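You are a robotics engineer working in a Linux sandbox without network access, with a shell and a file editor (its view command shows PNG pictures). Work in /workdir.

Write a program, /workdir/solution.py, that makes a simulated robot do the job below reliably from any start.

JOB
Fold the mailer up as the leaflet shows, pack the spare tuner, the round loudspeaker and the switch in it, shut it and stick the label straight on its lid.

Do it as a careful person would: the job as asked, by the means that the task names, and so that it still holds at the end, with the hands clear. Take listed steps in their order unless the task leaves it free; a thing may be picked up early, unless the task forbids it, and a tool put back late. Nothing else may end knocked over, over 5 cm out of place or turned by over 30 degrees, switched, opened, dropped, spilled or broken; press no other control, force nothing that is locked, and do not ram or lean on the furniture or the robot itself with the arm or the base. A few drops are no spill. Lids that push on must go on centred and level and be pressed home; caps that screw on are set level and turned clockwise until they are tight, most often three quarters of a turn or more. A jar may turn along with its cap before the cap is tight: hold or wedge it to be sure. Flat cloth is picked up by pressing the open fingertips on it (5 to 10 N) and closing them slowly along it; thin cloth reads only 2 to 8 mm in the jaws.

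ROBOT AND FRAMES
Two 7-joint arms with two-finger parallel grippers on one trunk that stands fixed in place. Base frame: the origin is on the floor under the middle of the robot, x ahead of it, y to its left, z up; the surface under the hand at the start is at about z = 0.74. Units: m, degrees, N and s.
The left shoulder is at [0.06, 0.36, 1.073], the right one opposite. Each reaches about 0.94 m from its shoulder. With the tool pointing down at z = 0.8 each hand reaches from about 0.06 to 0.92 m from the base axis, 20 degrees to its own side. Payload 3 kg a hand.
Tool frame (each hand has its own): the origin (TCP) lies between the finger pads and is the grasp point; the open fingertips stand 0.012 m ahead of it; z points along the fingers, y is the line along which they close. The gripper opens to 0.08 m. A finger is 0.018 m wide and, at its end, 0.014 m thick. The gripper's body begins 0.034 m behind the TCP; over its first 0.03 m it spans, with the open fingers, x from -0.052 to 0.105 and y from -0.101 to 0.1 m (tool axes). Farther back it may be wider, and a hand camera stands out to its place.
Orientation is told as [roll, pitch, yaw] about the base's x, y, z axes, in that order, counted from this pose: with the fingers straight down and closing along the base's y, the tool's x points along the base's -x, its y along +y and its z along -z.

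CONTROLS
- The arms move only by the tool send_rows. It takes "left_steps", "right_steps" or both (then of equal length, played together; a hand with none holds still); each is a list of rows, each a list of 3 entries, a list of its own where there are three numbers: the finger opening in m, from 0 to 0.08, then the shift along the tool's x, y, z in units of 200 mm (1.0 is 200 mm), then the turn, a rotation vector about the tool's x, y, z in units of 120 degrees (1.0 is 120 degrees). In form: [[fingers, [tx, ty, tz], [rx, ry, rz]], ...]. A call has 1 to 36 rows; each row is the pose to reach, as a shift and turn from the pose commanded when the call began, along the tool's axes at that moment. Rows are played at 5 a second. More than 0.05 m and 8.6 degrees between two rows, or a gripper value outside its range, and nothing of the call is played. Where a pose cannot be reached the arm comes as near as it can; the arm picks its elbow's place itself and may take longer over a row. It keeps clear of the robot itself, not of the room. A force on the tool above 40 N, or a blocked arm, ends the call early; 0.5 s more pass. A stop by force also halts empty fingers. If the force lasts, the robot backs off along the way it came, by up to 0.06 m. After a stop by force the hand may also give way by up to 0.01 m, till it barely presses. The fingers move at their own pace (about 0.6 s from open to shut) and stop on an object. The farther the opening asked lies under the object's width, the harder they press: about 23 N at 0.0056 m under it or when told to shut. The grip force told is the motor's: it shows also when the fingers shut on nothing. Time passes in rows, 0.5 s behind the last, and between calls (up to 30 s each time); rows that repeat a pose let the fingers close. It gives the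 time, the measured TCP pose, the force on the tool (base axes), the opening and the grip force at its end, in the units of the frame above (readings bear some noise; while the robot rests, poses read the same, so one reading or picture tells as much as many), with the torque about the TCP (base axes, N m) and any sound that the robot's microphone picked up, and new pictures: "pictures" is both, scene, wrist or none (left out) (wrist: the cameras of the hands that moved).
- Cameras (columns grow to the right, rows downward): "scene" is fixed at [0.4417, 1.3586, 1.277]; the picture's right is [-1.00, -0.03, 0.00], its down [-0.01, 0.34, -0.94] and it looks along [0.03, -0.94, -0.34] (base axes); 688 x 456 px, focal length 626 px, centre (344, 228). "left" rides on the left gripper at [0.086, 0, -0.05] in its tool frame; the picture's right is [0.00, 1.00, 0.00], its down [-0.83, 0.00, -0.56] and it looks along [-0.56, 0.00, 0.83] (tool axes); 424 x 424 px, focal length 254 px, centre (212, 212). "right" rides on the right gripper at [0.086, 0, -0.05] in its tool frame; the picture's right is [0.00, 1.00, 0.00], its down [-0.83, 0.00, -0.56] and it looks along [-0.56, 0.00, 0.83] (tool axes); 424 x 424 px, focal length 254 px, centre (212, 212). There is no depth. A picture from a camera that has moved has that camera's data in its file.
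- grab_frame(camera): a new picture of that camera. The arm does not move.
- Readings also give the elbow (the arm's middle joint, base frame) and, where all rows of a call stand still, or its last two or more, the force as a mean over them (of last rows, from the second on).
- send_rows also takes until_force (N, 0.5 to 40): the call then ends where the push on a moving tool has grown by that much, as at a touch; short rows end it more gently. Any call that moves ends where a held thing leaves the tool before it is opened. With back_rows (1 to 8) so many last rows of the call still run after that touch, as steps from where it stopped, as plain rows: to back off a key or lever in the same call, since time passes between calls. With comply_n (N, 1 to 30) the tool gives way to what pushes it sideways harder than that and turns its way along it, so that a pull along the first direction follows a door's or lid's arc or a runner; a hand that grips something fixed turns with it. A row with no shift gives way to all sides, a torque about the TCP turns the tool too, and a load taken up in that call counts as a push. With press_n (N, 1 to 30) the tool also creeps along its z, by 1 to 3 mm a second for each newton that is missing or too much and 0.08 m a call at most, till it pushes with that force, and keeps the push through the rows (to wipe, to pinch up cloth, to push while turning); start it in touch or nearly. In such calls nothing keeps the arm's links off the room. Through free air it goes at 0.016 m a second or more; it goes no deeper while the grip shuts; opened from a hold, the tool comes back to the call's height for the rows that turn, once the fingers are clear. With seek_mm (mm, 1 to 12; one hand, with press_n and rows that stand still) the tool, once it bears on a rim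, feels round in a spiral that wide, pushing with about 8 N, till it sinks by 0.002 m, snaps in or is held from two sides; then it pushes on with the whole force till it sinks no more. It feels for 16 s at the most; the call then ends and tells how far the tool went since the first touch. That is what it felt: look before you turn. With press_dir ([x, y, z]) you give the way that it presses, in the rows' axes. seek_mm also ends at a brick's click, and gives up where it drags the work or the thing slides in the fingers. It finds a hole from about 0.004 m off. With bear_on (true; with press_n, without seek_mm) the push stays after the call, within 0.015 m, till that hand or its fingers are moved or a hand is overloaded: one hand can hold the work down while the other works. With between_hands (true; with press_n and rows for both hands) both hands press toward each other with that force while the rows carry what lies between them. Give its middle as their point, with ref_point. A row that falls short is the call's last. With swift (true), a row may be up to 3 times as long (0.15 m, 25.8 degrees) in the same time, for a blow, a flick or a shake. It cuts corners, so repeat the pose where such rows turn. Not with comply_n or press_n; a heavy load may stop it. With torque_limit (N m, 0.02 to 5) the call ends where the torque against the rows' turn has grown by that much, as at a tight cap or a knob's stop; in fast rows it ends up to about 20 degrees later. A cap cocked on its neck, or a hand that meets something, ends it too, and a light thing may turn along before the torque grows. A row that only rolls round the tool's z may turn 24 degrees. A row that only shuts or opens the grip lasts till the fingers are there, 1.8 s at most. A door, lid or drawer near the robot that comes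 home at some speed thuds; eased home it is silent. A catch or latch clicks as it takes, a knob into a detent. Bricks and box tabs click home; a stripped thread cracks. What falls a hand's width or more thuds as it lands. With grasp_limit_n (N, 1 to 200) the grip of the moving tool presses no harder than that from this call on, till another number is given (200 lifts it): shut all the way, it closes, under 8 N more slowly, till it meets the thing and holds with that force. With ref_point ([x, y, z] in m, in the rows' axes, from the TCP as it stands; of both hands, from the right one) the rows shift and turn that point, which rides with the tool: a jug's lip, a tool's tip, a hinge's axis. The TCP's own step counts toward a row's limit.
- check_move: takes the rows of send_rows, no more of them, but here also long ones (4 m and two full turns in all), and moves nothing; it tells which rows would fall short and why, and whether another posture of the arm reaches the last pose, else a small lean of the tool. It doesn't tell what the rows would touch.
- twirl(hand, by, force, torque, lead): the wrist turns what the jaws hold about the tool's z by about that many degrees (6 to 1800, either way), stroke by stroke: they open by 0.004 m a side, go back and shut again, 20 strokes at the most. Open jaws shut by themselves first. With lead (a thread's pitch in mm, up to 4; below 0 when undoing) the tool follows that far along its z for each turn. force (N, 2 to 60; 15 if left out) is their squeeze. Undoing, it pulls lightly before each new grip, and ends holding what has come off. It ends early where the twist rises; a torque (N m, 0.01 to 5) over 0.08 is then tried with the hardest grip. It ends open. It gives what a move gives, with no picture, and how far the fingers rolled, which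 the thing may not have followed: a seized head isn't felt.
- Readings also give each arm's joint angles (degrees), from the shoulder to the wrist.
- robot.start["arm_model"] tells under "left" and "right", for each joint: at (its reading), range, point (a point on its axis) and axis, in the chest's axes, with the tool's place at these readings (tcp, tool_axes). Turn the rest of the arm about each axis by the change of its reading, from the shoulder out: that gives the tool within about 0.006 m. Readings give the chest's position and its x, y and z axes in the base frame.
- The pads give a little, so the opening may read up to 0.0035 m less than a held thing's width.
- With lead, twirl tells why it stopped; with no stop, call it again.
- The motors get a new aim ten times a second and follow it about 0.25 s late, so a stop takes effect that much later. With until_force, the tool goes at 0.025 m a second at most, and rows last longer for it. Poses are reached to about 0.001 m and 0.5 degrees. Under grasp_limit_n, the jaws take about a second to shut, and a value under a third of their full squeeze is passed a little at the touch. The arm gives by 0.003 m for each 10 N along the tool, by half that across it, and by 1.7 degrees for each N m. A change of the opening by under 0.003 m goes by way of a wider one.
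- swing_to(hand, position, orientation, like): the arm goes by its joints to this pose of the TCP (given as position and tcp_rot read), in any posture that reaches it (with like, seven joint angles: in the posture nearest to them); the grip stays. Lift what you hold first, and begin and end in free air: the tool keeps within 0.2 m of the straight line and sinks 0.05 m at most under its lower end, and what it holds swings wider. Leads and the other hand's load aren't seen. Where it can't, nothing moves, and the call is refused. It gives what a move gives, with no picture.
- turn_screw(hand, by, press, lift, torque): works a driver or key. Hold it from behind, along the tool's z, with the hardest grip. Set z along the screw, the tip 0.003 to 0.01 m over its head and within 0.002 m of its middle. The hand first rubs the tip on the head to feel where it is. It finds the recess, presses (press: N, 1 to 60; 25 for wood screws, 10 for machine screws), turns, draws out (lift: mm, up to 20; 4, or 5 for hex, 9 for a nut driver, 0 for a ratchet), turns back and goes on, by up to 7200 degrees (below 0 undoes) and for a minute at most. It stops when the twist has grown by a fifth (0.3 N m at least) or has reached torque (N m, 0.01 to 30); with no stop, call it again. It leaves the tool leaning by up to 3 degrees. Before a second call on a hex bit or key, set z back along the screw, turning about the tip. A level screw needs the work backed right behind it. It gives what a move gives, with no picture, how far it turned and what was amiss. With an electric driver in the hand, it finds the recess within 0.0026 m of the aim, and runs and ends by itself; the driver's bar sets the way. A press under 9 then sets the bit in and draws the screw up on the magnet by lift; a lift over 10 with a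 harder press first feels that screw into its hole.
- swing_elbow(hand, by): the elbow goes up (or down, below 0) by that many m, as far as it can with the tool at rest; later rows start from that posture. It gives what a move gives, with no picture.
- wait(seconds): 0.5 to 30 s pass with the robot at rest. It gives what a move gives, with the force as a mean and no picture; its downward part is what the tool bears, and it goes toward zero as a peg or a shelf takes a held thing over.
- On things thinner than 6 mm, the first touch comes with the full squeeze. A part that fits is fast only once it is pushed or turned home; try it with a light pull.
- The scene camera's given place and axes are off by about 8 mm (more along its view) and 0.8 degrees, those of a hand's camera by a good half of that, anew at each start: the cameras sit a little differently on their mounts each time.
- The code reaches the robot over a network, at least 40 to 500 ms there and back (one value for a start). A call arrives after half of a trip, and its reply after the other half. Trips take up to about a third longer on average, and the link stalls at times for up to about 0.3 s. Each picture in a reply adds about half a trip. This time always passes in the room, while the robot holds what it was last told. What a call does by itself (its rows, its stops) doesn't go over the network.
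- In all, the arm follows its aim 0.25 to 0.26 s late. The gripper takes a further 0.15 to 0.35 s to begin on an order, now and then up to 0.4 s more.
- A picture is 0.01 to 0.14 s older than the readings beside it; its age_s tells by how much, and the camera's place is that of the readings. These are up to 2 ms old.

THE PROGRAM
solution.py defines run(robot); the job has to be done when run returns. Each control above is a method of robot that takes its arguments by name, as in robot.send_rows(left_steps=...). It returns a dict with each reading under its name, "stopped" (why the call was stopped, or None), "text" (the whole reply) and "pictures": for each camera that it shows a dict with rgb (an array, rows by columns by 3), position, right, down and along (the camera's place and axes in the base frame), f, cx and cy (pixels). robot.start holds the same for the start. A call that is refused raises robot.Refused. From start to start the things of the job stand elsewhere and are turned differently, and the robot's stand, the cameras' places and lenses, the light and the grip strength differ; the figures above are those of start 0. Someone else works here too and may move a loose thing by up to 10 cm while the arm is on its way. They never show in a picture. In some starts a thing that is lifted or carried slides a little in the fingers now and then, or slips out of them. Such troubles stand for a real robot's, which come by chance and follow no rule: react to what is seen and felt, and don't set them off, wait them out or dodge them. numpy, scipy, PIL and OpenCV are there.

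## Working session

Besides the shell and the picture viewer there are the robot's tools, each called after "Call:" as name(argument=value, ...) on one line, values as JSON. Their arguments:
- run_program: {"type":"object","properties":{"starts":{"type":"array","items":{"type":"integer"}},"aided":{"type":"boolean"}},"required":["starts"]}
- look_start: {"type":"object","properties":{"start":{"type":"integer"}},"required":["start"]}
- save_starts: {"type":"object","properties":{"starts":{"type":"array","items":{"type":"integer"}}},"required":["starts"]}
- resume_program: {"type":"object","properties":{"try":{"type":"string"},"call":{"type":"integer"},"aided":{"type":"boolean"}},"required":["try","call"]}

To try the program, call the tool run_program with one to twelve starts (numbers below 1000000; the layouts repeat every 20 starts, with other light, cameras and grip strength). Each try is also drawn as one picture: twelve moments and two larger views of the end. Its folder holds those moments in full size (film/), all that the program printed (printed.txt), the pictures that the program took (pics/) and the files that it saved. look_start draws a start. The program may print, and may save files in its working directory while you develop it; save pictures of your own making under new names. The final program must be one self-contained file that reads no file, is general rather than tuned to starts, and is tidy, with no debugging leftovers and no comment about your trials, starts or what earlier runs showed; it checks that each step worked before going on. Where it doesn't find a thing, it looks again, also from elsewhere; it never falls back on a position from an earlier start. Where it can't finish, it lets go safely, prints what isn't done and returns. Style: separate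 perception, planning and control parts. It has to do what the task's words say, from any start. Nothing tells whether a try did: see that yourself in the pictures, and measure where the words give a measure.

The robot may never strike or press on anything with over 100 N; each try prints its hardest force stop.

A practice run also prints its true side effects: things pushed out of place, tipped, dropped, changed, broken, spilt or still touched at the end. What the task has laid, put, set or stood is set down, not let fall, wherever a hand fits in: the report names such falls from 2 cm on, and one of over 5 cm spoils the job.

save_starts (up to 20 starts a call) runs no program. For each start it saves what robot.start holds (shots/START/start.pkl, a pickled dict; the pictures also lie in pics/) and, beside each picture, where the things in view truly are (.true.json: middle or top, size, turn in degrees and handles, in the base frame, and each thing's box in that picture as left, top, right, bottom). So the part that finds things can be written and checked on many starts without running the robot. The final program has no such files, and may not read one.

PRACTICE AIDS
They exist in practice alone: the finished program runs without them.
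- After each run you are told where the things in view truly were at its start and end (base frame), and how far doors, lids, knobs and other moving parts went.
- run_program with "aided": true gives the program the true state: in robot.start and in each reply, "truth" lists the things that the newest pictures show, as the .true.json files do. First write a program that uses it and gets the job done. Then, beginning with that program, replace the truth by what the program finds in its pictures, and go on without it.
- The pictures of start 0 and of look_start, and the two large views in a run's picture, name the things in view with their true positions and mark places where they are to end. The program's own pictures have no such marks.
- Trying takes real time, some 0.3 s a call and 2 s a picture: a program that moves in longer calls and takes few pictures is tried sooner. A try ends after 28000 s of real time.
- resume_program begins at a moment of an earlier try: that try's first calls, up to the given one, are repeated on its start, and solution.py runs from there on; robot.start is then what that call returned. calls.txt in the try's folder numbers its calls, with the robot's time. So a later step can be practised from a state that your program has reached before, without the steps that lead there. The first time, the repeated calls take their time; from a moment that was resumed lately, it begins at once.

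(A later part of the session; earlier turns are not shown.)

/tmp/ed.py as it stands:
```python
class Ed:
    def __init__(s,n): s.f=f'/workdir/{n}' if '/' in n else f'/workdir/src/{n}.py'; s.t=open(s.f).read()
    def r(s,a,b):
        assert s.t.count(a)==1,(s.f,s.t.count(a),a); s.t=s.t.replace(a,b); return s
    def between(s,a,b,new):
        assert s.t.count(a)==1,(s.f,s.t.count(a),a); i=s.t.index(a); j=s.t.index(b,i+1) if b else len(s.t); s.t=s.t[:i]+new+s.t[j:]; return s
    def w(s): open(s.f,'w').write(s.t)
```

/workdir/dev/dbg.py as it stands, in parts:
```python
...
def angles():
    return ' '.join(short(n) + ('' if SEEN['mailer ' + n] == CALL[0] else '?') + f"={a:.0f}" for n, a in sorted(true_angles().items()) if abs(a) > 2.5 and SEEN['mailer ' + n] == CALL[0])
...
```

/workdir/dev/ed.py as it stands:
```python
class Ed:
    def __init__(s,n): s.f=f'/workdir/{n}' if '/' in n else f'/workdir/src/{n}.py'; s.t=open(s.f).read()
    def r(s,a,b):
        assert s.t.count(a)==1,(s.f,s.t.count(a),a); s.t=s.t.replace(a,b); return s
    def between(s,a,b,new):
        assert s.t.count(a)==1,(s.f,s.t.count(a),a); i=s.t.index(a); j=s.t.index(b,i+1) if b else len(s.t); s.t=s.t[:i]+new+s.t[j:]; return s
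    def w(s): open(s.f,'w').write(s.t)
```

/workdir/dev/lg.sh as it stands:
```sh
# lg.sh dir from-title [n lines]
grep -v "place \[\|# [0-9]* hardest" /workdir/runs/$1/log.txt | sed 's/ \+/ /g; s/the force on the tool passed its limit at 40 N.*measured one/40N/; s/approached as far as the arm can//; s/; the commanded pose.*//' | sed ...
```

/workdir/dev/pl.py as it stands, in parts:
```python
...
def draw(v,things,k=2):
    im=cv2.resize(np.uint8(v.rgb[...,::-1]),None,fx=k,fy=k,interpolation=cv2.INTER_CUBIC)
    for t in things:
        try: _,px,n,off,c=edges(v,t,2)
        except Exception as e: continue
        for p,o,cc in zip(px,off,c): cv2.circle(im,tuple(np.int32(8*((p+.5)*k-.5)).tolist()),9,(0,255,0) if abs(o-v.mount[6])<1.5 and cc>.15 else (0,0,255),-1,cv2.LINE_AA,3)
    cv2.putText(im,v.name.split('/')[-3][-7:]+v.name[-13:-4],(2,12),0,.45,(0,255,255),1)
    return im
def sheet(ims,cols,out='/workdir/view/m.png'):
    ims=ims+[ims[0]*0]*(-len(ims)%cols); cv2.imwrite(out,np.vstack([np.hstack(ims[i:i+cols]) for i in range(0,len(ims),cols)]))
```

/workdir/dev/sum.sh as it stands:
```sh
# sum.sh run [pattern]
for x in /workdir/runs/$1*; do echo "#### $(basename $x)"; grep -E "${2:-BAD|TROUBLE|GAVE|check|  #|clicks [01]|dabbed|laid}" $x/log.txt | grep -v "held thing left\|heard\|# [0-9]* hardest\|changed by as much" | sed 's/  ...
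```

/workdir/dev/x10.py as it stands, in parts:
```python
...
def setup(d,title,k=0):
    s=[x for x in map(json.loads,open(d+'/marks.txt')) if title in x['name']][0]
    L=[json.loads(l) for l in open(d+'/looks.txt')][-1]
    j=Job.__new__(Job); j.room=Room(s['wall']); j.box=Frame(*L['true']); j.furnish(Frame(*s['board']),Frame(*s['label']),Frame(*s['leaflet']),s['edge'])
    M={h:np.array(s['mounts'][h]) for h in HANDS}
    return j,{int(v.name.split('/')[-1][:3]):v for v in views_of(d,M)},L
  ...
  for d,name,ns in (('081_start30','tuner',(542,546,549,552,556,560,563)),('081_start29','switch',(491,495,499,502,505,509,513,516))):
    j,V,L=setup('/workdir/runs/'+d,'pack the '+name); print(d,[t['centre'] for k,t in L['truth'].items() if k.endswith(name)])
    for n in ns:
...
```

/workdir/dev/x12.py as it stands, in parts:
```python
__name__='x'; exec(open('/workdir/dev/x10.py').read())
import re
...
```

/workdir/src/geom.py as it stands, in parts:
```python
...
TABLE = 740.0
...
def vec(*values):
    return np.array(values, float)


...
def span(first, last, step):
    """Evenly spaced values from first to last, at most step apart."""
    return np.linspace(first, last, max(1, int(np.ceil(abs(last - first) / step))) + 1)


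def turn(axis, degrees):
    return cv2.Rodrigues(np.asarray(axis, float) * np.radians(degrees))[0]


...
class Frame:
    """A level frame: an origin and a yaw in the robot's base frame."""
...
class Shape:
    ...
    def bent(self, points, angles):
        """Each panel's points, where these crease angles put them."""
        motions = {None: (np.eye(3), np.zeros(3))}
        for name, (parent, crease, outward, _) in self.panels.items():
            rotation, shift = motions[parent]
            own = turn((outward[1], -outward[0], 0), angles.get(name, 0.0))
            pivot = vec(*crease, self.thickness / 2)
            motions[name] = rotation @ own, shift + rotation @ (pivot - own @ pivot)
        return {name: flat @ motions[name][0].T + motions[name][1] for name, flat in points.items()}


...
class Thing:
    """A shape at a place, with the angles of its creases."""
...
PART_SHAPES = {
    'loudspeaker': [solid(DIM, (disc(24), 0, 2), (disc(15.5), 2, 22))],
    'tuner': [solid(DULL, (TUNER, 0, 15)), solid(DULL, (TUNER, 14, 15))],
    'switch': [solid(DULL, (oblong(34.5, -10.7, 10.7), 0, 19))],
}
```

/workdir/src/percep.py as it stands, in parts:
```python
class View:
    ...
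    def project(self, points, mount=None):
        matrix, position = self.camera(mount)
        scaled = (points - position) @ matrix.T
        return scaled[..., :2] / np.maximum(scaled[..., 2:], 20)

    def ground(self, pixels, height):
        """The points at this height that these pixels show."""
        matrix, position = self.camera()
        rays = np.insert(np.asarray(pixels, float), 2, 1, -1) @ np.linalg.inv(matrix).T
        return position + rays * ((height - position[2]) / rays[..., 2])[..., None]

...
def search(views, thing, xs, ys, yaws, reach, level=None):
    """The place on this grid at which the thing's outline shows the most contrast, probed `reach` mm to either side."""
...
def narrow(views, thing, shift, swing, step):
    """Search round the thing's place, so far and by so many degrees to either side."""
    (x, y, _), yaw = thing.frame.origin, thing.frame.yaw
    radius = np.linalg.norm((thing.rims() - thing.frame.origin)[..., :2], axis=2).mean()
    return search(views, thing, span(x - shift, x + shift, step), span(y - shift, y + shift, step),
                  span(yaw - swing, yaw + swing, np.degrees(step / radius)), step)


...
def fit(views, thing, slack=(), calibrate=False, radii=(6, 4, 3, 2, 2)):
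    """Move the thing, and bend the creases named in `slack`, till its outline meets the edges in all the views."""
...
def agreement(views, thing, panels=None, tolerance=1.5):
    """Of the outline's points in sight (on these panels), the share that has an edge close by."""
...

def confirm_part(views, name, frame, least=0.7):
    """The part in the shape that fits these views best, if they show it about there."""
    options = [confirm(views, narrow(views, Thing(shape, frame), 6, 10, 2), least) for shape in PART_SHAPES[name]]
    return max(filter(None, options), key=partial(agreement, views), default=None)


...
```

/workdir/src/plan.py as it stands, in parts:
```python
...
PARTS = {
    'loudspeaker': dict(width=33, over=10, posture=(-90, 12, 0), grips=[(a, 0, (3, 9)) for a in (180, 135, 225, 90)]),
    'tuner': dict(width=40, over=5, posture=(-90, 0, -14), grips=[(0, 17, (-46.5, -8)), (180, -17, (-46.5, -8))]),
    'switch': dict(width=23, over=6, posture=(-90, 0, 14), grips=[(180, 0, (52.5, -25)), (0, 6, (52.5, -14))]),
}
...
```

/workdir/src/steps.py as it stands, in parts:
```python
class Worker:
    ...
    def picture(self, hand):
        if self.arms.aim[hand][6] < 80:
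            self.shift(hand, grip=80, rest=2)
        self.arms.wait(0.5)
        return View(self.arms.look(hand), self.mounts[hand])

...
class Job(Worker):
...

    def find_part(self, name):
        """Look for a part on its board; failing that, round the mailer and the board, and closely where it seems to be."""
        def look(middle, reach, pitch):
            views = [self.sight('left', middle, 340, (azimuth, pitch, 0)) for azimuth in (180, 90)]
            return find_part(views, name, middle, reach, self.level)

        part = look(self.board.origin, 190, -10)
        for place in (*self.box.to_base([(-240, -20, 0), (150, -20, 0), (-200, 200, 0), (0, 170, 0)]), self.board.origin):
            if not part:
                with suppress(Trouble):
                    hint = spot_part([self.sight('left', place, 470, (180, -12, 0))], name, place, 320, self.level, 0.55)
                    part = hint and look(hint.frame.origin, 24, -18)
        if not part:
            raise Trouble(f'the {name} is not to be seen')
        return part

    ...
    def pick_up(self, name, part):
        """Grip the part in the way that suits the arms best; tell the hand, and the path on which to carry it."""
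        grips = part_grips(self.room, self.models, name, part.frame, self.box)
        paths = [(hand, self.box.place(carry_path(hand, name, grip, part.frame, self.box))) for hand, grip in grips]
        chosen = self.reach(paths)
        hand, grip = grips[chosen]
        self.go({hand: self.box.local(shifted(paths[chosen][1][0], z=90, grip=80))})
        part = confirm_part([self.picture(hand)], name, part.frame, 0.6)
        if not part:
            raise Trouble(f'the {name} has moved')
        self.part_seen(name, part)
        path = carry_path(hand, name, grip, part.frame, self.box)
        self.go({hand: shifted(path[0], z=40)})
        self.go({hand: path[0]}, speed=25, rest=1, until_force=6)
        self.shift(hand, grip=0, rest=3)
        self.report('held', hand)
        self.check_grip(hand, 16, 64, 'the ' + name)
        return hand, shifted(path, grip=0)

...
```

Call:
run_program(starts=[29,30,14,15], aided=true)

```text
start 29: the program ran to its end; ended at 1905 s after 873 calls; force stops 2, the hardest at 40 N; side effects: none; picture: runs/082_start29/film.png
truly, at the start (base frame, m): mailer middle [0.345, 0.073, 0.741], turned -83.0 degrees; spare tuner middle [0.432, 0.495, 0.753], turned 65.0 degrees; mailer inside top [0.349, 0.073, 0.743], turned -83.0 degrees; round loudspeaker middle [0.402, 0.42, 0.757], turned -25.0 degrees; switch middle [0.369, 0.347, 0.755], turned -25.0 degrees; label middle [0.432, -0.363, 0.815], turned -104.0 degrees; mailer right lid wing middle [0.517, -0.009, 0.741], turned to 0.0 degrees (shut 90.0, open 0.0); mailer right back ear middle [0.438, -0.03, 0.741], turned to 0.0 degrees (shut 90.0, open 0.0); mailer right outer wall middle [0.36, -0.047, 0.741], turned to -0.0 degrees (shut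 90.0, open 0.0); mailer right wall top middle [0.363, -0.078, 0.741], turned to 0.0 degrees (shut 90.0, open 0.0); mailer lid middle [0.504, 0.092, 0.741], turned to -0.0 degrees (shut 90.0, open 0.0); mailer back wall middle [0.426, 0.083, 0.741], turned to -0.0 degrees (shut 90.0, open 0.0); mailer right inner wall middle [0.367, -0.108, 0.741], turned to 0.0 degrees (shut 90.0, open 0.0); mailer tuck flap middle [0.579, 0.102, 0.741], turned to -0.0 degrees (shut 90.0, open 0.0); mailer right front ear middle [0.28, -0.049, 0.741], turned to -0.0 degrees (shut 90.0, open 0.0); mailer leaflet middle [0.783, -0.049, 0.873], turned -97.0 degrees
truly, at the end (base frame, m): label middle [0.5, 0.046, 0.796], turned -90.0 degrees; mailer lid middle [0.5, 0.058, 0.794], turned to 92.3 degrees (shut 90.0, open 0.0); mailer right wall top middle [0.501, -0.032, 0.797], turned to 89.0 degrees (shut 90.0, open 0.0); mailer left wall top middle [0.498, 0.148, 0.796], turned to 90.6 degrees (shut 90.0, open 0.0); mailer back wall middle [0.553, 0.059, 0.769], turned to 90.3 degrees (shut 90.0, open 0.0); mailer right lid wing middle [0.502, -0.021, 0.774], turned to 96.4 degrees (shut 90.0, open 0.0); mailer front wall middle [0.445, 0.057, 0.769], turned to 88.9 degrees (shut 90.0, open 0.0); mailer tuck flap middle [0.449, 0.057, 0.768], turned to 87.1 degrees (shut 90.0, open 0.0); mailer right inner wall middle [0.501, -0.028, 0.77], turned to 90.3 degrees (shut 90.0, open 0.0); mailer right outer wall middle [0.501, -0.035, 0.769], turned to 89.5 degrees (shut 90.0, open 0.0); mailer right front ear middle [0.47, -0.032, 0.768], turned to 89.5 degrees (shut 90.0, open 0.0); mailer left inner wall middle [0.498, 0.145, 0.769], turned to 88.6 degrees (shut 90.0, open 0.0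); mailer left outer wall middle [0.498, 0.152, 0.769], turned to 89.5 degrees (shut 90.0, open 0.0); label feeder middle [0.475, -0.374, 0.777], turned -104.0 degrees; mailer leaflet middle [0.783, -0.049, 0.873], turned -97.0 degrees
truly, parts that move: mailer right lid wing turns from 90 (shut) to 0 (open) degrees: 0 at the start, 0 to 163 on the way, 96.4 at the end; mailer right back ear turns from 90 (shut) to 0 (open) degrees: 0 at the start, -1.2 to 159.1 on the way, 89.5 at the end; mailer right outer wall turns from 90 (shut) to 0 (open) degrees: -0 at the start, -0 to 90.6 on the way, 89.5 at the end; mailer right wall top turns from 90 (shut) to 0 (open) degrees: 0 at the start, 0 to 91.6 on the way, 89 at the end; mailer lid turns from 90 (shut) to 0 (open) degrees: -0 at the start, -1.8 to 92.3 on the way, 92.3 at the end; mailer back wall turns from 90 (shut) to 0 (open) degrees: -0 at the start, -0.1 to 91.4 on the way, 90.3 at the end; mailer right inner wall turns from 90 (shut) to 0 (open) degrees: 0 at the start, 0 to 121.7 on the way, 90.3 at the end; mailer tuck flap turns from 90 (shut) to 0 (open) degrees: -0 at the start, -0 to 112.9 on the way, 87.1 at the end

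start 30: the program ran to its end; ended at 1336 s after 727 calls; force stops 0; side effects: none; picture: runs/082_start30/film.png
truly, at the start (base frame, m): mailer middle [0.482, -0.186, 0.741], turned -10.0 degrees; spare tuner middle [0.616, 0.338, 0.753], turned 98.0 degrees; mailer inside top [0.482, -0.182, 0.743], turned -10.0 degrees; round loudspeaker middle [0.631, 0.26, 0.757], turned 8.0 degrees; switch middle [0.643, 0.181, 0.755], turned 8.0 degrees; label middle [0.456, -0.449, 0.815], turned -76.0 degrees; label feeder middle [0.504, -0.437, 0.777], turned -76.0 degrees; mailer right front ear middle [0.578, -0.285, 0.741], turned to -0.0 degrees (shut 90.0, open 0.0); mailer front wall middle [0.467, -0.266, 0.741], turned to 0.0 degrees (shut 90.0, open 0.0); mailer right wall top middle [0.631, -0.214, 0.741], turned to 0.0 degrees (shut 90.0, open 0.0); mailer right outer wall middle [0.601, -0.208, 0.741], turned to -0.0 degrees (shut 90.0, open 0.0); mailer right inner wall middle [0.661, -0.219, 0.741], turned to 0.0 degrees (shut 90.0, open 0.0); order board middle [0.631, 0.26, 0.743], turned 8.0 degrees; mailer right back ear middle [0.607, -0.128, 0.741], turned to 0.0 degrees (shut 90.0, open 0.0); mailer left front ear middle [0.356, -0.244, 0.741], turned to -0.0 degrees (shut 90.0, open 0.0); mailer tuck flap middle [0.525, 0.046, 0.741], turned to -0.0 degrees (shut 90.0, open 0.0)
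truly, at the end (base frame, m): mailer middle [0.554, -0.075, 0.741], turned -70.0 degrees; spare tuner middle [0.616, 0.338, 0.753], turned 98.0 degrees; mailer inside top [0.558, -0.073, 0.743], turned -70.0 degrees; round loudspeaker middle [0.546, 0.258, 0.755], turned 23.0 degrees; switch middle [0.643, 0.181, 0.755], turned 8.0 degrees; label middle [0.456, -0.449, 0.815], turned -76.0 degrees; mailer tuck flap middle [0.609, -0.055, 0.924], turned to 1.0 degrees (shut 90.0, open 0.0); mailer left lid wing middle [0.572, 0.041, 0.849], turned to 0.2 degrees (shut 90.0, open 0.0); mailer lid middle [0.607, -0.055, 0.848], turned to 0.5 degrees (shut 90.0, open 0.0); label feeder middle [0.504, -0.437, 0.777], turned -76.0 degrees; mailer left wall top middle [0.523, 0.01, 0.796], turned to 92.6 degrees (shut 90.0, open 0.0); mailer right lid wing middle [0.643, -0.151, 0.849], turned to -0.4 degrees (shut 90.0, open 0.0); mailer left outer wall middle [0.522, 0.013, 0.769], turned to 89.5 degrees (shut 90.0, open 0.0); mailer back wall middle [0.605, -0.056, 0.769], turned to 88.1 degrees (shut 90.0, open 0.0); mailer right wall top middle [0.586, -0.159, 0.796], turned to 91.3 degrees (shut 90.0, open 0.0); mailer front wall middle [0.504, -0.093, 0.769], turned to 89.8 degrees (shut 90.0, open 0.0)
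truly, parts that move: mailer right front ear turns from 90 (shut) to 0 (open) degrees: -0 at the start, -0.9 to 160.7 on the way, 89.5 at the end; mailer front wall turns from 90 (shut) to 0 (open) degrees: 0 at the start, 0 to 142.6 on the way, 89.8 at the end; mailer right wall top turns from 90 (shut) to 0 (open) degrees: 0 at the start, 0 to 94 on the way, 91.3 at the end; mailer right outer wall turns from 90 (shut) to 0 (open) degrees: -0 at the start, -0 to 90.5 on the way, 89.5 at the end; mailer right inner wall turns from 90 (shut) to 0 (open) degrees: 0 at the start, 0 to 114.2 on the way, 87.9 at the end; mailer right back ear turns from 90 (shut) to 0 (open) degrees: 0 at the start, -1.2 to 160.9 on the way, 89.4 at the end; mailer left front ear turns from 90 (shut) to 0 (open) degrees: -0 at the start, -13.1 to 159.6 on the way, 89.5 at the end; mailer tuck flap turns from 90 (shut) to 0 (open) degrees: -0 at the start, -0 to 2.6 on the way, 1 at the end
pack the loudspeaker: the left hand does not hold the loudspeaker
pack the loudspeaker: the loudspeaker has moved
pack the loudspeaker: the loudspeaker is not to be seen
pack the loudspeaker: the loudspeaker has moved
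pack the loudspeaker: the loudspeaker is not to be seen
pack the loudspeaker: the loudspeaker has moved

start 14: the program ran to its end; ended at 1541 s after 667 calls; force stops 7, the hardest at 40 N; side effects: round loudspeaker was let fall 3 cm into its place; picture: runs/082_start14/film.png
truly, at the start (base frame, m): mailer middle [0.49, -0.104, 0.741], turned -76.0 degrees; spare tuner middle [0.509, 0.231, 0.753], turned -127.0 degrees; mailer inside top [0.493, -0.103, 0.743], turned -76.0 degrees; round loudspeaker middle [0.553, 0.298, 0.757], turned 143.0 degrees; switch middle [0.6, 0.362, 0.755], turned 143.0 degrees; label middle [0.54, -0.46, 0.815], turned -65.0 degrees; order board middle [0.553, 0.298, 0.743], turned 143.0 degrees; mailer right wall top middle [0.528, -0.251, 0.741], turned to 0.0 degrees (shut 90.0, open 0.0); mailer right outer wall middle [0.52, -0.221, 0.741], turned to -0.0 degrees (shut 90.0, open 0.0); mailer right inner wall middle [0.535, -0.28, 0.741], turned to 0.0 degrees (shut 90.0, open 0.0); mailer right front ear middle [0.441, -0.234, 0.741], turned to -0.0 degrees (shut 90.0, open 0.0); mailer right back ear middle [0.595, -0.194, 0.741], turned to 0.0 degrees (shut 90.0, open 0.0); mailer front wall middle [0.411, -0.124, 0.741], turned to 0.0 degrees (shut 90.0, open 0.0); label feeder middle [0.585, -0.439, 0.777], turned -65.0 degrees; mailer back wall middle [0.568, -0.084, 0.741], turned to -0.0 degrees (shut 90.0, open 0.0); mailer right lid wing middle [0.671, -0.163, 0.741], turned to 0.0 degrees (shut 90.0, open 0.0)
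truly, at the end (base frame, m): mailer middle [0.457, -0.065, 0.741], turned -86.0 degrees; spare tuner middle [0.509, 0.231, 0.753], turned -127.0 degrees; mailer inside top [0.461, -0.064, 0.743], turned -86.0 degrees; round loudspeaker middle [0.516, 0.271, 0.766], turned 151.0 degrees; switch middle [0.6, 0.362, 0.755], turned 143.0 degrees; label middle [0.54, -0.46, 0.815], turned -65.0 degrees; mailer tuck flap middle [0.515, -0.061, 0.924], turned to 1.0 degrees (shut 90.0, open 0.0); mailer left lid wing middle [0.507, 0.041, 0.849], turned to -0.1 degrees (shut 90.0, open 0.0); mailer lid middle [0.513, -0.061, 0.848], turned to 0.4 degrees (shut 90.0, open 0.0); mailer left wall top middle [0.451, 0.025, 0.796], turned to 92.5 degrees (shut 90.0, open 0.0); mailer right lid wing middle [0.516, -0.163, 0.849], turned to 9.8 degrees (shut 90.0, open 0.0); mailer left outer wall middle [0.451, 0.029, 0.769], turned to 89.5 degrees (shut 90.0, open 0.0); mailer back wall middle [0.511, -0.061, 0.769], turned to 88.0 degrees (shut 90.0, open 0.0); mailer front wall middle [0.403, -0.068, 0.769], turned to 90.2 degrees (shut 90.0, open 0.0); mailer right wall top middle [0.462, -0.155, 0.796], turned to 91.7 degrees (shut 90.0, open 0.0); mailer right inner wall middle [0.462, -0.151, 0.769], turned to 87.6 degrees (shut 90.0, open 0.0)
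truly, parts that move: mailer right wall top turns from 90 (shut) to 0 (open) degrees: 0 at the start, 0 to 92.9 on the way, 91.7 at the end; mailer right outer wall turns from 90 (shut) to 0 (open) degrees: -0 at the start, -0 to 90.7 on the way, 89.5 at the end; mailer right inner wall turns from 90 (shut) to 0 (open) degrees: 0 at the start, 0 to 115 on the way, 87.6 at the end; mailer right front ear turns from 90 (shut) to 0 (open) degrees: -0 at the start, -7.4 to 161.7 on the way, 89.6 at the end; mailer right back ear turns from 90 (shut) to 0 (open) degrees: 0 at the start, -1.2 to 160.9 on the way, 89.7 at the end; mailer front wall turns from 90 (shut) to 0 (open) degrees: 0 at the start, 0 to 139.9 on the way, 90.2 at the end; mailer back wall turns from 90 (shut) to 0 (open) degrees: -0 at the start, -0.1 to 88.2 on the way, 88 at the end; mailer right lid wing turns from 90 (shut) to 0 (open) degrees: 0 at the start, 0 to 10.7 on the way, 9.8 at the end
pack the loudspeaker: the left hand does not hold the loudspeaker
pack the loudspeaker: the loudspeaker is not to be seen
pack the loudspeaker: the loudspeaker is not to be seen
pack the loudspeaker: the loudspeaker is not to be seen
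pack the loudspeaker: the loudspeaker is not to be seen
pack the loudspeaker: the loudspeaker is not to be seen

start 15: the program ran to its end; ended at 1573 s after 724 calls; force stops 1, the hardest at 40 N; side effects: none; picture: runs/082_start15/film.png
truly, at the start (base frame, m): mailer middle [0.513, 0.024, 0.742], turned 177.0 degrees; spare tuner middle [0.656, 0.347, 0.753], turned -70.0 degrees; mailer inside top [0.512, 0.02, 0.743], turned 177.0 degrees; round loudspeaker middle [0.625, 0.421, 0.757], turned -160.0 degrees; switch middle [0.598, 0.496, 0.755], turned -160.0 degrees; label middle [0.486, -0.401, 0.815], turned -60.0 degrees; mailer back wall middle [0.508, -0.057, 0.742], turned to -0.0 degrees (shut 90.0, open 0.0); mailer lid middle [0.503, -0.136, 0.742], turned to -0.0 degrees (shut 90.0, open 0.0); mailer right back ear middle [0.395, -0.049, 0.742], turned to -0.0 degrees (shut 90.0, open 0.0); mailer right lid wing middle [0.402, -0.131, 0.742], turned to 0.0 degrees (shut 90.0, open 0.0); mailer right outer wall middle [0.392, 0.031, 0.742], turned to -0.0 degrees (shut 90.0, open 0.0); mailer left back ear middle [0.621, -0.062, 0.742], turned to 0.0 degrees (shut 90.0, open 0.0); mailer right wall top middle [0.361, 0.033, 0.742], turned to 0.0 degrees (shut 90.0, open 0.0); mailer left lid wing middle [0.605, -0.143, 0.742], turned to 0.0 degrees (shut 90.0, open 0.0); mailer tuck flap middle [0.499, -0.212, 0.742], turned to 0.0 degrees (shut 90.0, open 0.0); mailer front wall middle [0.517, 0.105, 0.742], turned to 0.0 degrees (shut 90.0, open 0.0)
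truly, at the end (base frame, m): mailer middle [0.496, 0.167, 0.741], turned -90.0 degrees; label middle [0.495, 0.151, 0.796], turned -90.0 degrees; mailer lid middle [0.498, 0.167, 0.794], turned to 92.1 degrees (shut 90.0, open 0.0); mailer right wall top middle [0.497, 0.077, 0.796], turned to 90.6 degrees (shut 90.0, open 0.0); mailer left wall top middle [0.496, 0.257, 0.797], turned to 89.6 degrees (shut 90.0, open 0.0); mailer back wall middle [0.55, 0.167, 0.769], turned to 90.5 degrees (shut 90.0, open 0.0); mailer right lid wing middle [0.498, 0.087, 0.774], turned to 95.7 degrees (shut 90.0, open 0.0); mailer front wall middle [0.442, 0.167, 0.769], turned to 88.9 degrees (shut 90.0, open 0.0); mailer tuck flap middle [0.446, 0.167, 0.768], turned to 87.3 degrees (shut 90.0, open 0.0); mailer right inner wall middle [0.497, 0.081, 0.769], turned to 88.7 degrees (shut 90.0, open 0.0); mailer right outer wall middle [0.497, 0.074, 0.769], turned to 89.5 degrees (shut 90.0, open 0.0); mailer left inner wall middle [0.496, 0.254, 0.77], turned to 89.6 degrees (shut 90.0, open 0.0); mailer left outer wall middle [0.496, 0.261, 0.769], turned to 89.5 degrees (shut 90.0, open 0.0); mailer left front ear middle [0.465, 0.257, 0.768], turned to 89.4 degrees (shut 90.0, open 0.0); label feeder middle [0.529, -0.376, 0.777], turned -61.0 degrees; order board middle [0.625, 0.421, 0.743], turned -160.0 degrees
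truly, parts that move: mailer back wall turns from 90 (shut) to 0 (open) degrees: -0 at the start, -0.1 to 91.4 on the way, 90.5 at the end; mailer lid turns from 90 (shut) to 0 (open) degrees: -0 at the start, -1.5 to 92.1 on the way, 92.1 at the end; mailer right back ear turns from 90 (shut) to 0 (open) degrees: -0 at the start, -1.1 to 158 on the way, 89.5 at the end; mailer right lid wing turns from 90 (shut) to 0 (open) degrees: 0 at the start, 0 to 162.1 on the way, 95.7 at the end; mailer right outer wall turns from 90 (shut) to 0 (open) degrees: -0 at the start, -0 to 90.5 on the way, 89.5 at the end; mailer left back ear turns from 90 (shut) to 0 (open) degrees: 0 at the start, -3.4 to 159.8 on the way, 89.5 at the end; mailer right wall top turns from 90 (shut) to 0 (open) degrees: 0 at the start, 0 to 93.6 on the way, 90.6 at the end; mailer left lid wing turns from 90 (shut) to 0 (open) degrees: 0 at the start, 0 to 159.5 on the way, 93.9 at the end
```

```bash
cd /workdir && ls runs | tail -4; N=22 W=130 sh dev/sum.sh 082 "BAD|TROUBLE|GAVE|check|  #|covered|down l|down r|lies|label at"
```

```text
082_start14
082_start15
082_start29
082_start30
#### 082_start14
 # 42 stopped in row 3 (right hand): 40N
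 # 43 stopped in row 15 (right hand): 40N
 # 47 stopped in row 4 (left hand): 40N
 # 55 stopped in row 3 (right hand): 40N
 # 57 stopped in row 4 (right hand): 40N
 # 59 stopped in row 6 (right hand): 40N
 # 318 stopped in row 11 (right hand): 40N
TROUBLE the left hand does not hold the loudspeaker [-12. 51. 62.9 118.6 -76. 53.2 99.3] [ 33. -54.4 -37.2 158.4 -31. 72.3 27.3]
 covered 0.0 65
TROUBLE the loudspeaker is not to be seen [ 5.7 -4.7 1. 112.5 1.5 84.1 6.3] [ 32.8 -54.3 -37.1 158.4 -30.9 72.2 27.2]
 covered 65 128
TROUBLE the loudspeaker is not to be seen [ 4.4 5.8 5.9 120.6 -21.4 58.8 -67.8] [ 32.6 -54.1 -36.9 158.4 -30.7 72.1 27.1]
 covered 128 166
TROUBLE the loudspeaker is not to be seen [ 5.7 -4.6 1. 112.3 1.7 84.2 6.1] [ 32.4 -54. -36.7 158.4 -30.5 72. 26.9]
 covered 166 73
TROUBLE the loudspeaker is not to be seen [ 4. -4.7 2.7 112.4 1.6 84.1 6.4] [ 32.2 -53.9 -36.6 158.4 -30.4 71.9 26.8]
 covered 73 146
TROUBLE the loudspeaker is not to be seen [ 4.1 -4.7 2.5 112.4 1.7 84. 6. ] [ 32.1 -53.8 -36.5 158.4 -30.3 71.8 26.7]
GAVE UP six attempts failed
#### 082_start15
 # 240 stopped in row 3 (right hand): 40N
[390] down l:[3.3 6.6 28.7] F[0.4 -0.1 -1.7] g33.0 | d(0.2,-0.0,0.2) z-0 bw=88 fw=90 lbe=89 liw=87 low=90 rbe=89 rfe=90 riw=87 row
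 lies loudspeaker [3. 9.4 3. ] -75
 covered 0.0 1342
[425] down l:[-42.5 -26.1 26.9] F[0.4 -0.4 0.1] g39.2 | d(0.0,0.1,0.3) z-0 bw=88 fw=90 lbe=89 lfe=90 liw=87 low=90 lwt=92 rfe=90 r
 lies tuner [-47. -3.7 3. ] 90
 covered 1342 4203
[460] down l:[47.7 -25.3 23.5] F[0.2 -0.7 -0.3] g21.4 | d(-0.0,0.0,0.2) z-0 bw=88 fw=90 lfe=90 liw=87 rbe=89 rfe=90 riw=87 row=90 
 lies switch [ 51.1 -16.2 3. ] 90
 covered 4203 5271
 label at [ 1.9 -2.4 0. ] 0.1
 label at [ 1.8 -2.4 0. ] 0.1
 label at [ 2.1 -1.1 0. ] 0.2
#### 082_start29
 # 43 stopped in row 5 (left hand): 40N
 # 79 stopped in row 18 (left hand): 40N
[405] down l:[0.4 6. 27.3] F[-0. -0.4 0.1] g32.9 | d(0.2,-0.2,0.1) z-0 bw=88 fw=90 lbe=89 liw=86 low=90 lwt=93 rbe=89 riw=89 row=9
 lies loudspeaker [0.6 9.3 3. ] 155
 covered 0.0 1162
[442] down l:[-41.6 -26.1 24.5] F[0.2 0.5 0.5] g39.0 | d(-0.1,0.1,0.1) z-0 bw=88 fw=90 lbe=89 lfe=90 liw=86 low=90 lwt=93 rfe=90 r
 lies tuner [-45. -11.1 3. ] -90
 covered 1162 4020
 check left left hand would fall short: row 20, 21, 22, 23, 24, 25, 26, 27, 28, 29, 30, 31 (row 20: joint 7 at its end (1 is at th
 check left left hand would fall short: row 6, 20, 21, 22, 23, 24, 25, 26, 27, 28, 29, 30, 31 (row 6: joint 3, 7 at its end (1 is 
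[484] down l:[50. -25.8 24.2] F[0.3 1.1 0.3] g21.1 | d(0.2,0.4,0.1) z-0 bw=88 fw=90 lfe=90 liw=86 rbe=89 rfe=90 riw=89 row=90 rwt=
 lies switch [ 53.1 -15.8 3. ] 90
 covered 4020 5072
 label at [-1.9 -1.2 0. ] -1.1
 label at [-1.9 -1.2 0. ] -1.1
 label at [-0.2 2.5 0. ] -1.0
#### 082_start30
TROUBLE the left hand does not hold the loudspeaker [-20.7 46.6 61.7 123.8 -75.6 47.6 93.7] [ 3.6 -37.7 0.1 156.4 0.1 61.4 -0.3]
 covered 0.0 1
TROUBLE the loudspeaker has moved [-15.8 15.1 23.9 143. -33.4 13.4 38. ] [ -7.5 -23.3 0.1 145.3 -0.1 58. 0. ]
 covered 1 0
 # 485 left hand out of reach, : row 1 (row 1: the arm is stretched; short by 0.029 m and 0.0 degrees)
 # 486 left hand out of reach, : row 1 (row 1: the arm is stretched; short by 0.006 m and 6.0 degrees)
TROUBLE the loudspeaker is not to be seen [ 14.8 2.2 7.3 125.6 -19.6 60.6 -56.9] [ -7.5 -23.3 0. 145.3 -0.1 58. 0. ]
 covered 0 0
 # 561 left hand out of reach, : row 1 (row 1: the arm is stretched; short by 0.01 m and 0.0 degrees)
 # 562 left hand out of reach, : row 1 (row 1: the arm is stretched; short by 0.003 m and 6.0 degrees)
TROUBLE the loudspeaker has moved [ -8.8 14.3 17.9 142.9 -33.2 14.2 47.9] [ -7.4 -23.5 0.1 145.5 -0.1 58.1 0.1]
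 covered 0 0
 # 644 left hand out of reach, : row 1 (row 1: the arm is stretched; short by 0.019 m and 0.0 degrees)
 # 645 left hand out of reach, : row 1 (row 1: the arm is stretched; short by 0.005 m and 6.0 degrees)
TROUBLE the loudspeaker is not to be seen [ 12.9 2.3 9.4 125.4 -19.6 61. -56.8] [ -7.4 -23.5 0.1 145.5 -0.1 58.1 0.1]
 covered 0 0
TROUBLE the loudspeaker has moved [-10.1 14.3 19. 142.8 -33.8 14.8 49.1] [ -7.4 -23.5 0.1 145.5 -0.1 58.1 0.2]
GAVE UP six attempts failed
```

```bash
cd /workdir && for s in 14 30; do W=170 sh dev/lg.sh 082_start$s 'pack the loud' 9; done; cat > dev/x13.py <<'E'
__name__='x'; exec(open('/workdir/dev/x10.py').read())
ims=[]
for d,P in (('082_start14',(516,271,760)),('082_start30',(546,258,755))):
    j,V,L=setup('/workdir/runs/'+d,'pack the loud')
    print([t for k,t in L['truth'].items() if 'loud' in k])
    ns=[n for n in sorted(V) if V[n].hand=='left' and np.abs(V[n].project(vec(*P))-(212,160)).max()<110 and np.linalg.norm(V[n].position-P)<400]
    ns=[n for n in ns if n>400]; print(ns)
    for n in ns[:8]:
        v=V[n]; im=draw(v,[],3); c=np.int32(3*np.clip(v.project(vec(*P)),60,364)); im=im[c[1]-180:c[1]+180,c[0]-180:c[0]+180].copy(); cv2.putText(im,str(n),(2,12),0,.45,(0,255,255),1); ims.append(im)
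    ims+=[ims[0]*0]*(-len(ims)%4)
sheet(ims,4)
E
python dev/x13.py
```

```text
== pack the loudspeaker call 381 clock 1062.8
 part grips [(0.9, 'left', 0), (1.0, 'left', 1), (1.2, 'left', 2)]
 split left 3
 split left 2
 seen loudspeaker [-0.1 -0.4 0. ] -154.8
[400] held l:[-356.1 116.4 29.4] F[0. -0.1 0.5] g32.6 | d(-0.1,-0.6,0.2) z-0 bw=88 lbe=89 lfe=90 liw=87 low=90 lwt=92 rlw=10
 # 401 stopped in row 10 (left hand): the held thing left the tool
TROUBLE the left hand does not hold the loudspeaker [-12. 51. 62.9 118.6 -76. 53.2 99.3] [ 33. -54.4 -37.2 158.4 -31. 72.3 27.3]
 split left 3
== pack the loudspeaker call 372 clock 874.1
 part grips [(0.8, 'left', 0), (0.9, 'left', 2), (1.1, 'left', 1)]
 split left 3
 seen loudspeaker [-0.3 0.4 0. ] -29.9
[390] held l:[-252.7 156.4 27.5] F[0.1 -0.1 -0.1] g32.8 | d(0.6,-0.2,-0.1) z-0 bw=88 lbe=89 lfe=90 liw=87 low=90 lwt=93
 # 391 stopped in row 11 (left hand): the held thing left the tool
TROUBLE the left hand does not hold the loudspeaker [-20.7 46.6 61.7 123.8 -75.6 47.6 93.7] [ 3.6 -37.7 0.1 156.4 0.1 61.4 -0.3]
 split left 3
[402] LOCATED 0.83 d(0.8,-0.0,0.1) 
[{'name': 'round loudspeaker', 'centre': [0.516, 0.271, 0.766], 'size': [0.05, 0.05, 0.022], 'yaw': 151.0, 'tilt': 23, 'foot_top_z': [0.744, 0.787]}]
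[434, 438, 447, 470, 474, 488, 492, 499, 503, 520, 524, 547, 551, 558, 562, 570, 574, 589, 593, 606, 610, 618, 622, 639, 643, 656, 661, 668, 672, 689, 693, 710, 714]
[{'name': 'round loudspeaker', 'centre': [0.546, 0.258, 0.755], 'size': [0.05, 0.05, 0.022], 'yaw': 23.0, 'tilt': 11, 'foot_top_z': [0.739, 0.772]}]
[421, 425, 456, 460, 468, 472, 494, 511, 515, 522, 526, 546, 550, 557, 561, 568, 572, 589, 593, 600, 604, 623, 627, 635, 639, 646, 650, 657, 673, 677, 684, 689, 708, 712, 719, 723, 730, 734, 751, 755, 762, 766, 773]
```

View /workdir/view/m.png

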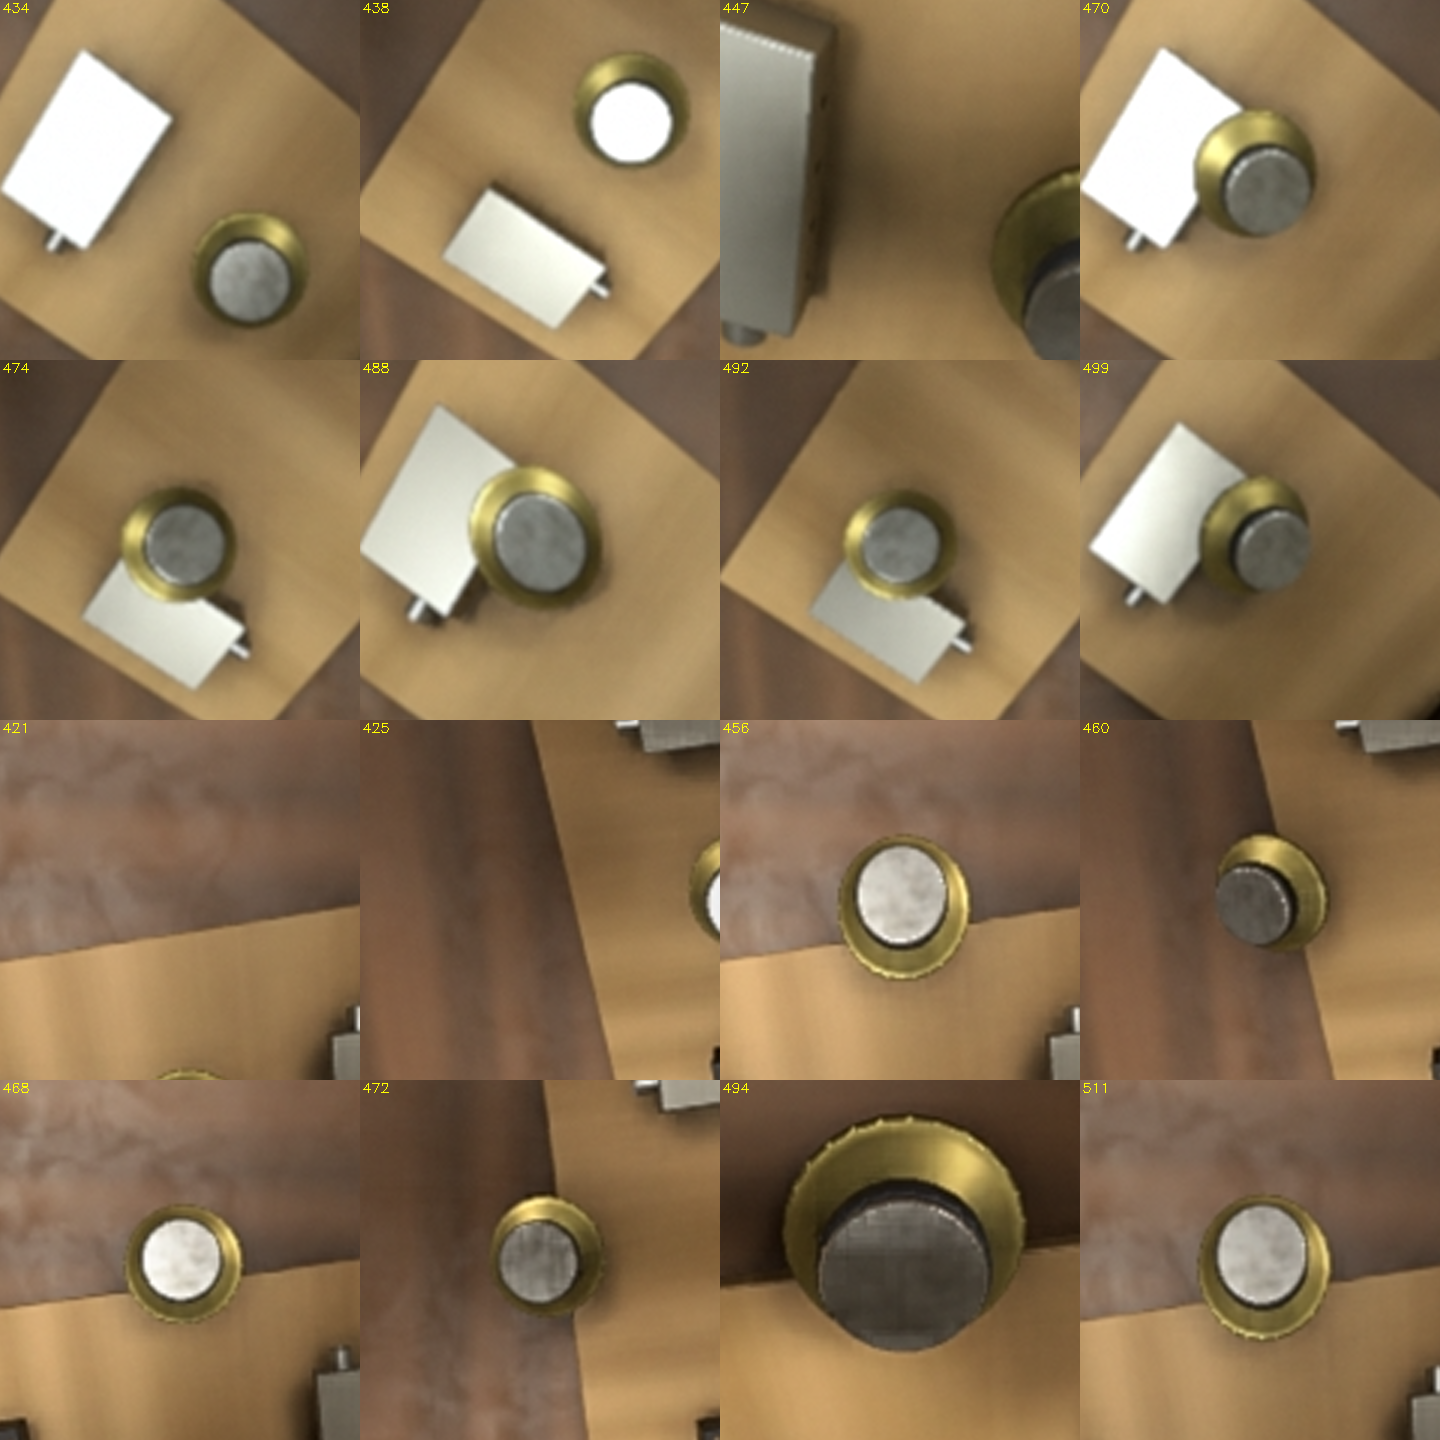

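```bash
cd /workdir && python - <<'E'
exec(open('/workdir/dev/ed.py').read())
Ed('geom').r('''        """Each panel's points, where these crease angles put them."""
        motions = {None: (np.eye(3), np.zeros(3))}''','''        """Each panel's points, where these crease angles put them; a roll, a pitch and a lift apply to the whole."""
        motions = {None: (turn((angles.get('roll', 0), angles.get('pitch', 0), 0), 1), vec(0, 0, angles.get('lift', 0)))}''').w()
Ed('percep').between('def confirm_part(','def find_part(','''def confirm_part(views, name, guess):
    """The part about there, in the shape that fits best: as it was thought to lie or, failing that, leaning on something."""
    def score(part):
        return agreement(views, part, tolerance=max(1.5, 520 / np.linalg.norm(views[0].position - part.frame.origin)))

    for slack, least in (({}, 0.7), ({'lift': 8, 'roll': 10, 'pitch': 10}, 0.55)):
        options = [narrow(views, Thing(shape, guess.frame, guess.angles), 6, 10, 2) for shape in PART_SHAPES[name]]
        part = max((fit(views, option, slack, radii=(5, 3, 2, 2)) for option in options), key=score)
        log('     fit', name, len(slack), '%.2f' % score(part))
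        if score(part) > least:
            return part
    return None


def spot_part(views, name, middle, reach, level):
    """Something of a part's shape within reach of a point; `level` tells how high the ground is at given places."""
    part = Thing(PART_SHAPES[name][-1], Frame((*middle[:2], TABLE), 0))
    xs, ys = (span(value - reach, value + reach, 4) for value in middle[:2])
    yaws = [0] if name == 'loudspeaker' else range(0, 180, 10)
    return confirm_part(views, name, search(views, part, xs, ys, yaws, 4, level))


''').w()
Ed('steps').r("confirm_part([self.picture(hand)], name, part.frame, 0.6)","confirm_part([self.picture(hand)], name, part)").w()
E
cat > dev/x12.py <<'E'
__name__='x'; exec(open('/workdir/dev/x10.py').read())
def log(*a): LV.append(a[-1][-4:] if 'fit' in a[0] else 'L')
def show(p): return 'None' if not p else '%.0f,%.0f,%.0f,%.0f'%(*p.frame.origin-(0,0,740),p.frame.yaw)+''.join(' %s%.0f'%(k[0],v) for k,v in p.angles.items())
for d in sys.argv[1:]:
    d='/workdir/runs/'+d
    j,V,L=setup(d,'pack the loud'); vs=[V[n] for n in sorted(V)]; ns=sorted(V)
    c=[i for i in range(len(vs)-2) if all(np.linalg.norm(v.project(j.board.origin)-(212,158))<12 and v.position[2]<1090 for v in vs[i:i+2])]
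    for i in c[:3]:
        out=[]
        for name in PARTS:
            LV=[]; p=find_part(vs[i:i+2],name,j.board.origin,190,j.level); s=f'{name[0]} {show(p)} {"/".join(LV)}'
            for v in vs[i+2:i+7]:
                if p and v.position[2]<950 and np.linalg.norm(v.ground([212,190],746)-p.frame.origin)<45:
                    LV=[]; q=confirm_part([v],name,p); s+=f' >{show(q)} {"/".join(LV)}'
            out.append(s)
        print(d[-7:],ns[i],' | '.join(out))
E
python dev/x12.py 082_start14 082_start30 082_start15 082_start29 081_start25 076_start1 075_start8 074_start12 073_start6
```

```text
start14 434 l 554,298,6,-17 0.78 >553,298,6,-12 0.91 | t 506,234,6,143 0.93 | s 608,357,6,144 0.88/L
start14 438 l 554,298,6,6 0.74 | t 506,234,6,143 0.84 | s 610,358,6,143 l-3 r-6 p1 0.59/0.80/L
start14 470 l None 0.16/0.20 | t 506,234,6,143 0.75 | s 608,356,6,145 0.90/L
start30 421 l 632,261,6,-17 l-6 r8 p1 0.68/0.78 >634,261,6,-15 l-6 r8 p1 0.73 | t 620,339,6,8 0.93 | s 634,180,6,7 0.93/L
start30 425 l 632,261,6,-11 l-3 r6 p-0 0.60/0.78 | t 619,339,6,8 0.81 | s 634,182,6,9 0.80/L
start30 456 l None 0.57/0.52 | t 620,339,6,8 0.93 | s 634,180,6,7 0.90/L
start15 418 l 625,423,6,15 0.75 >625,422,6,5 0.91 | t 651,347,6,19 0.93 | s 607,499,6,199 0.88/L
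start15 422 l 625,422,6,2 0.73 | t 650,346,6,20 0.90 | s 607,498,6,200 0.77/L
start15 455 l None 0.28/0.37 | t 651,347,6,19 0.93 >651,345,6,19 0.90 | s 607,499,6,199 0.86/L
start29 433 l 402,420,6,-3 0.72 >402,421,6,1 0.85 | t 436,493,6,155 0.93 | s 361,352,6,-27 0.78/L
start29 437 l 402,421,6,4 0.74 | t 436,493,6,154 0.92 | s 361,353,6,-24 0.75/L
start29 471 l None 0.20/0.32 | t 436,493,6,155 0.93 >434,493,6,155 0.90 | s 361,352,6,333 0.78/L
start25 400 l 676,294,6,2 l-4 r8 p4 0.69/0.81 >677,295,6,6 l-4 r8 p4 0.81 | t 734,240,6,47 0.93 | s 623,353,6,227 0.94/L
start25 404 l 676,294,6,-6 0.71 | t 733,240,6,48 0.88 | s 622,353,6,227 0.88/L
start25 428 l None 0.26/0.46 | t 734,240,6,47 0.93 >734,238,6,48 0.90 | s 623,353,6,227 0.93/L
_start1 397 l 580,373,6,-5 0.87 >578,372,6,-0 0.83 | t 651,407,6,116 0.93 >650,408,6,116 0.90 | s 504,345,6,295 0.88/L
_start1 401 l 578,373,6,-4 0.85 | t 651,407,6,116 0.89 >651,408,6,116 0.90 | s None 0.30/0.42
_start1 425 l None 0.19/0.35 | t 651,407,6,116 0.93 >651,408,6,115 0.90 | s 503,345,6,293 0.85/L >503,345,6,295 0.88
_start8 379 l 392,219,6,10 0.73 >392,218,6,4 0.88 | t 314,204,6,100 0.93 >313,203,6,100 0.90 | s 471,225,6,100 0.93/L
_start8 383 l 392,218,6,5 0.75 | t 314,205,6,100 0.93 >313,203,6,100 0.90 | s 473,224,6,100 l-2 r-5 p1 0.68/0.78/L
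_start8 406 l None 0.28/0.29 | t 313,205,6,100 0.93 >313,203,6,100 0.90 | s 472,225,6,101 0.83/L >472,226,6,101 0.72
start12 403 l 308,359,6,4 0.84 >308,357,6,-6 0.72 | t 315,278,6,5 0.92 >315,278,6,5 0.92 | s 309,438,6,184 0.91/L
start12 407 l 308,359,6,5 l-2 r5 p2 0.67/0.71 | t 315,278,6,5 0.89 >315,278,6,5 0.92 | s 309,438,6,184 0.89/L
start12 431 l None 0.16/0.43 | t 315,278,6,5 0.93 >315,278,6,5 0.92 | s 309,437,6,184 0.93/L >307,437,6,185 0.79
_start6 401 l 345,267,6,-0 0.83 >345,268,6,1 l-2 r6 p-2 0.65/0.64 | t 287,211,6,134 0.93 >288,209,6,135 0.90 | s 407,316,6,135 0.94/L
_start6 428 l None 0.18/0.21 | t 287,211,6,134 0.93 >288,209,6,135 0.90 | s 407,316,6,135 0.91/L >406,317,6,134 0.72
_start6 456 l None 0.16/0.41 | t None 0.34/0.42 | s 407,316,6,134 0.93/L >406,317,6,134 0.72
```

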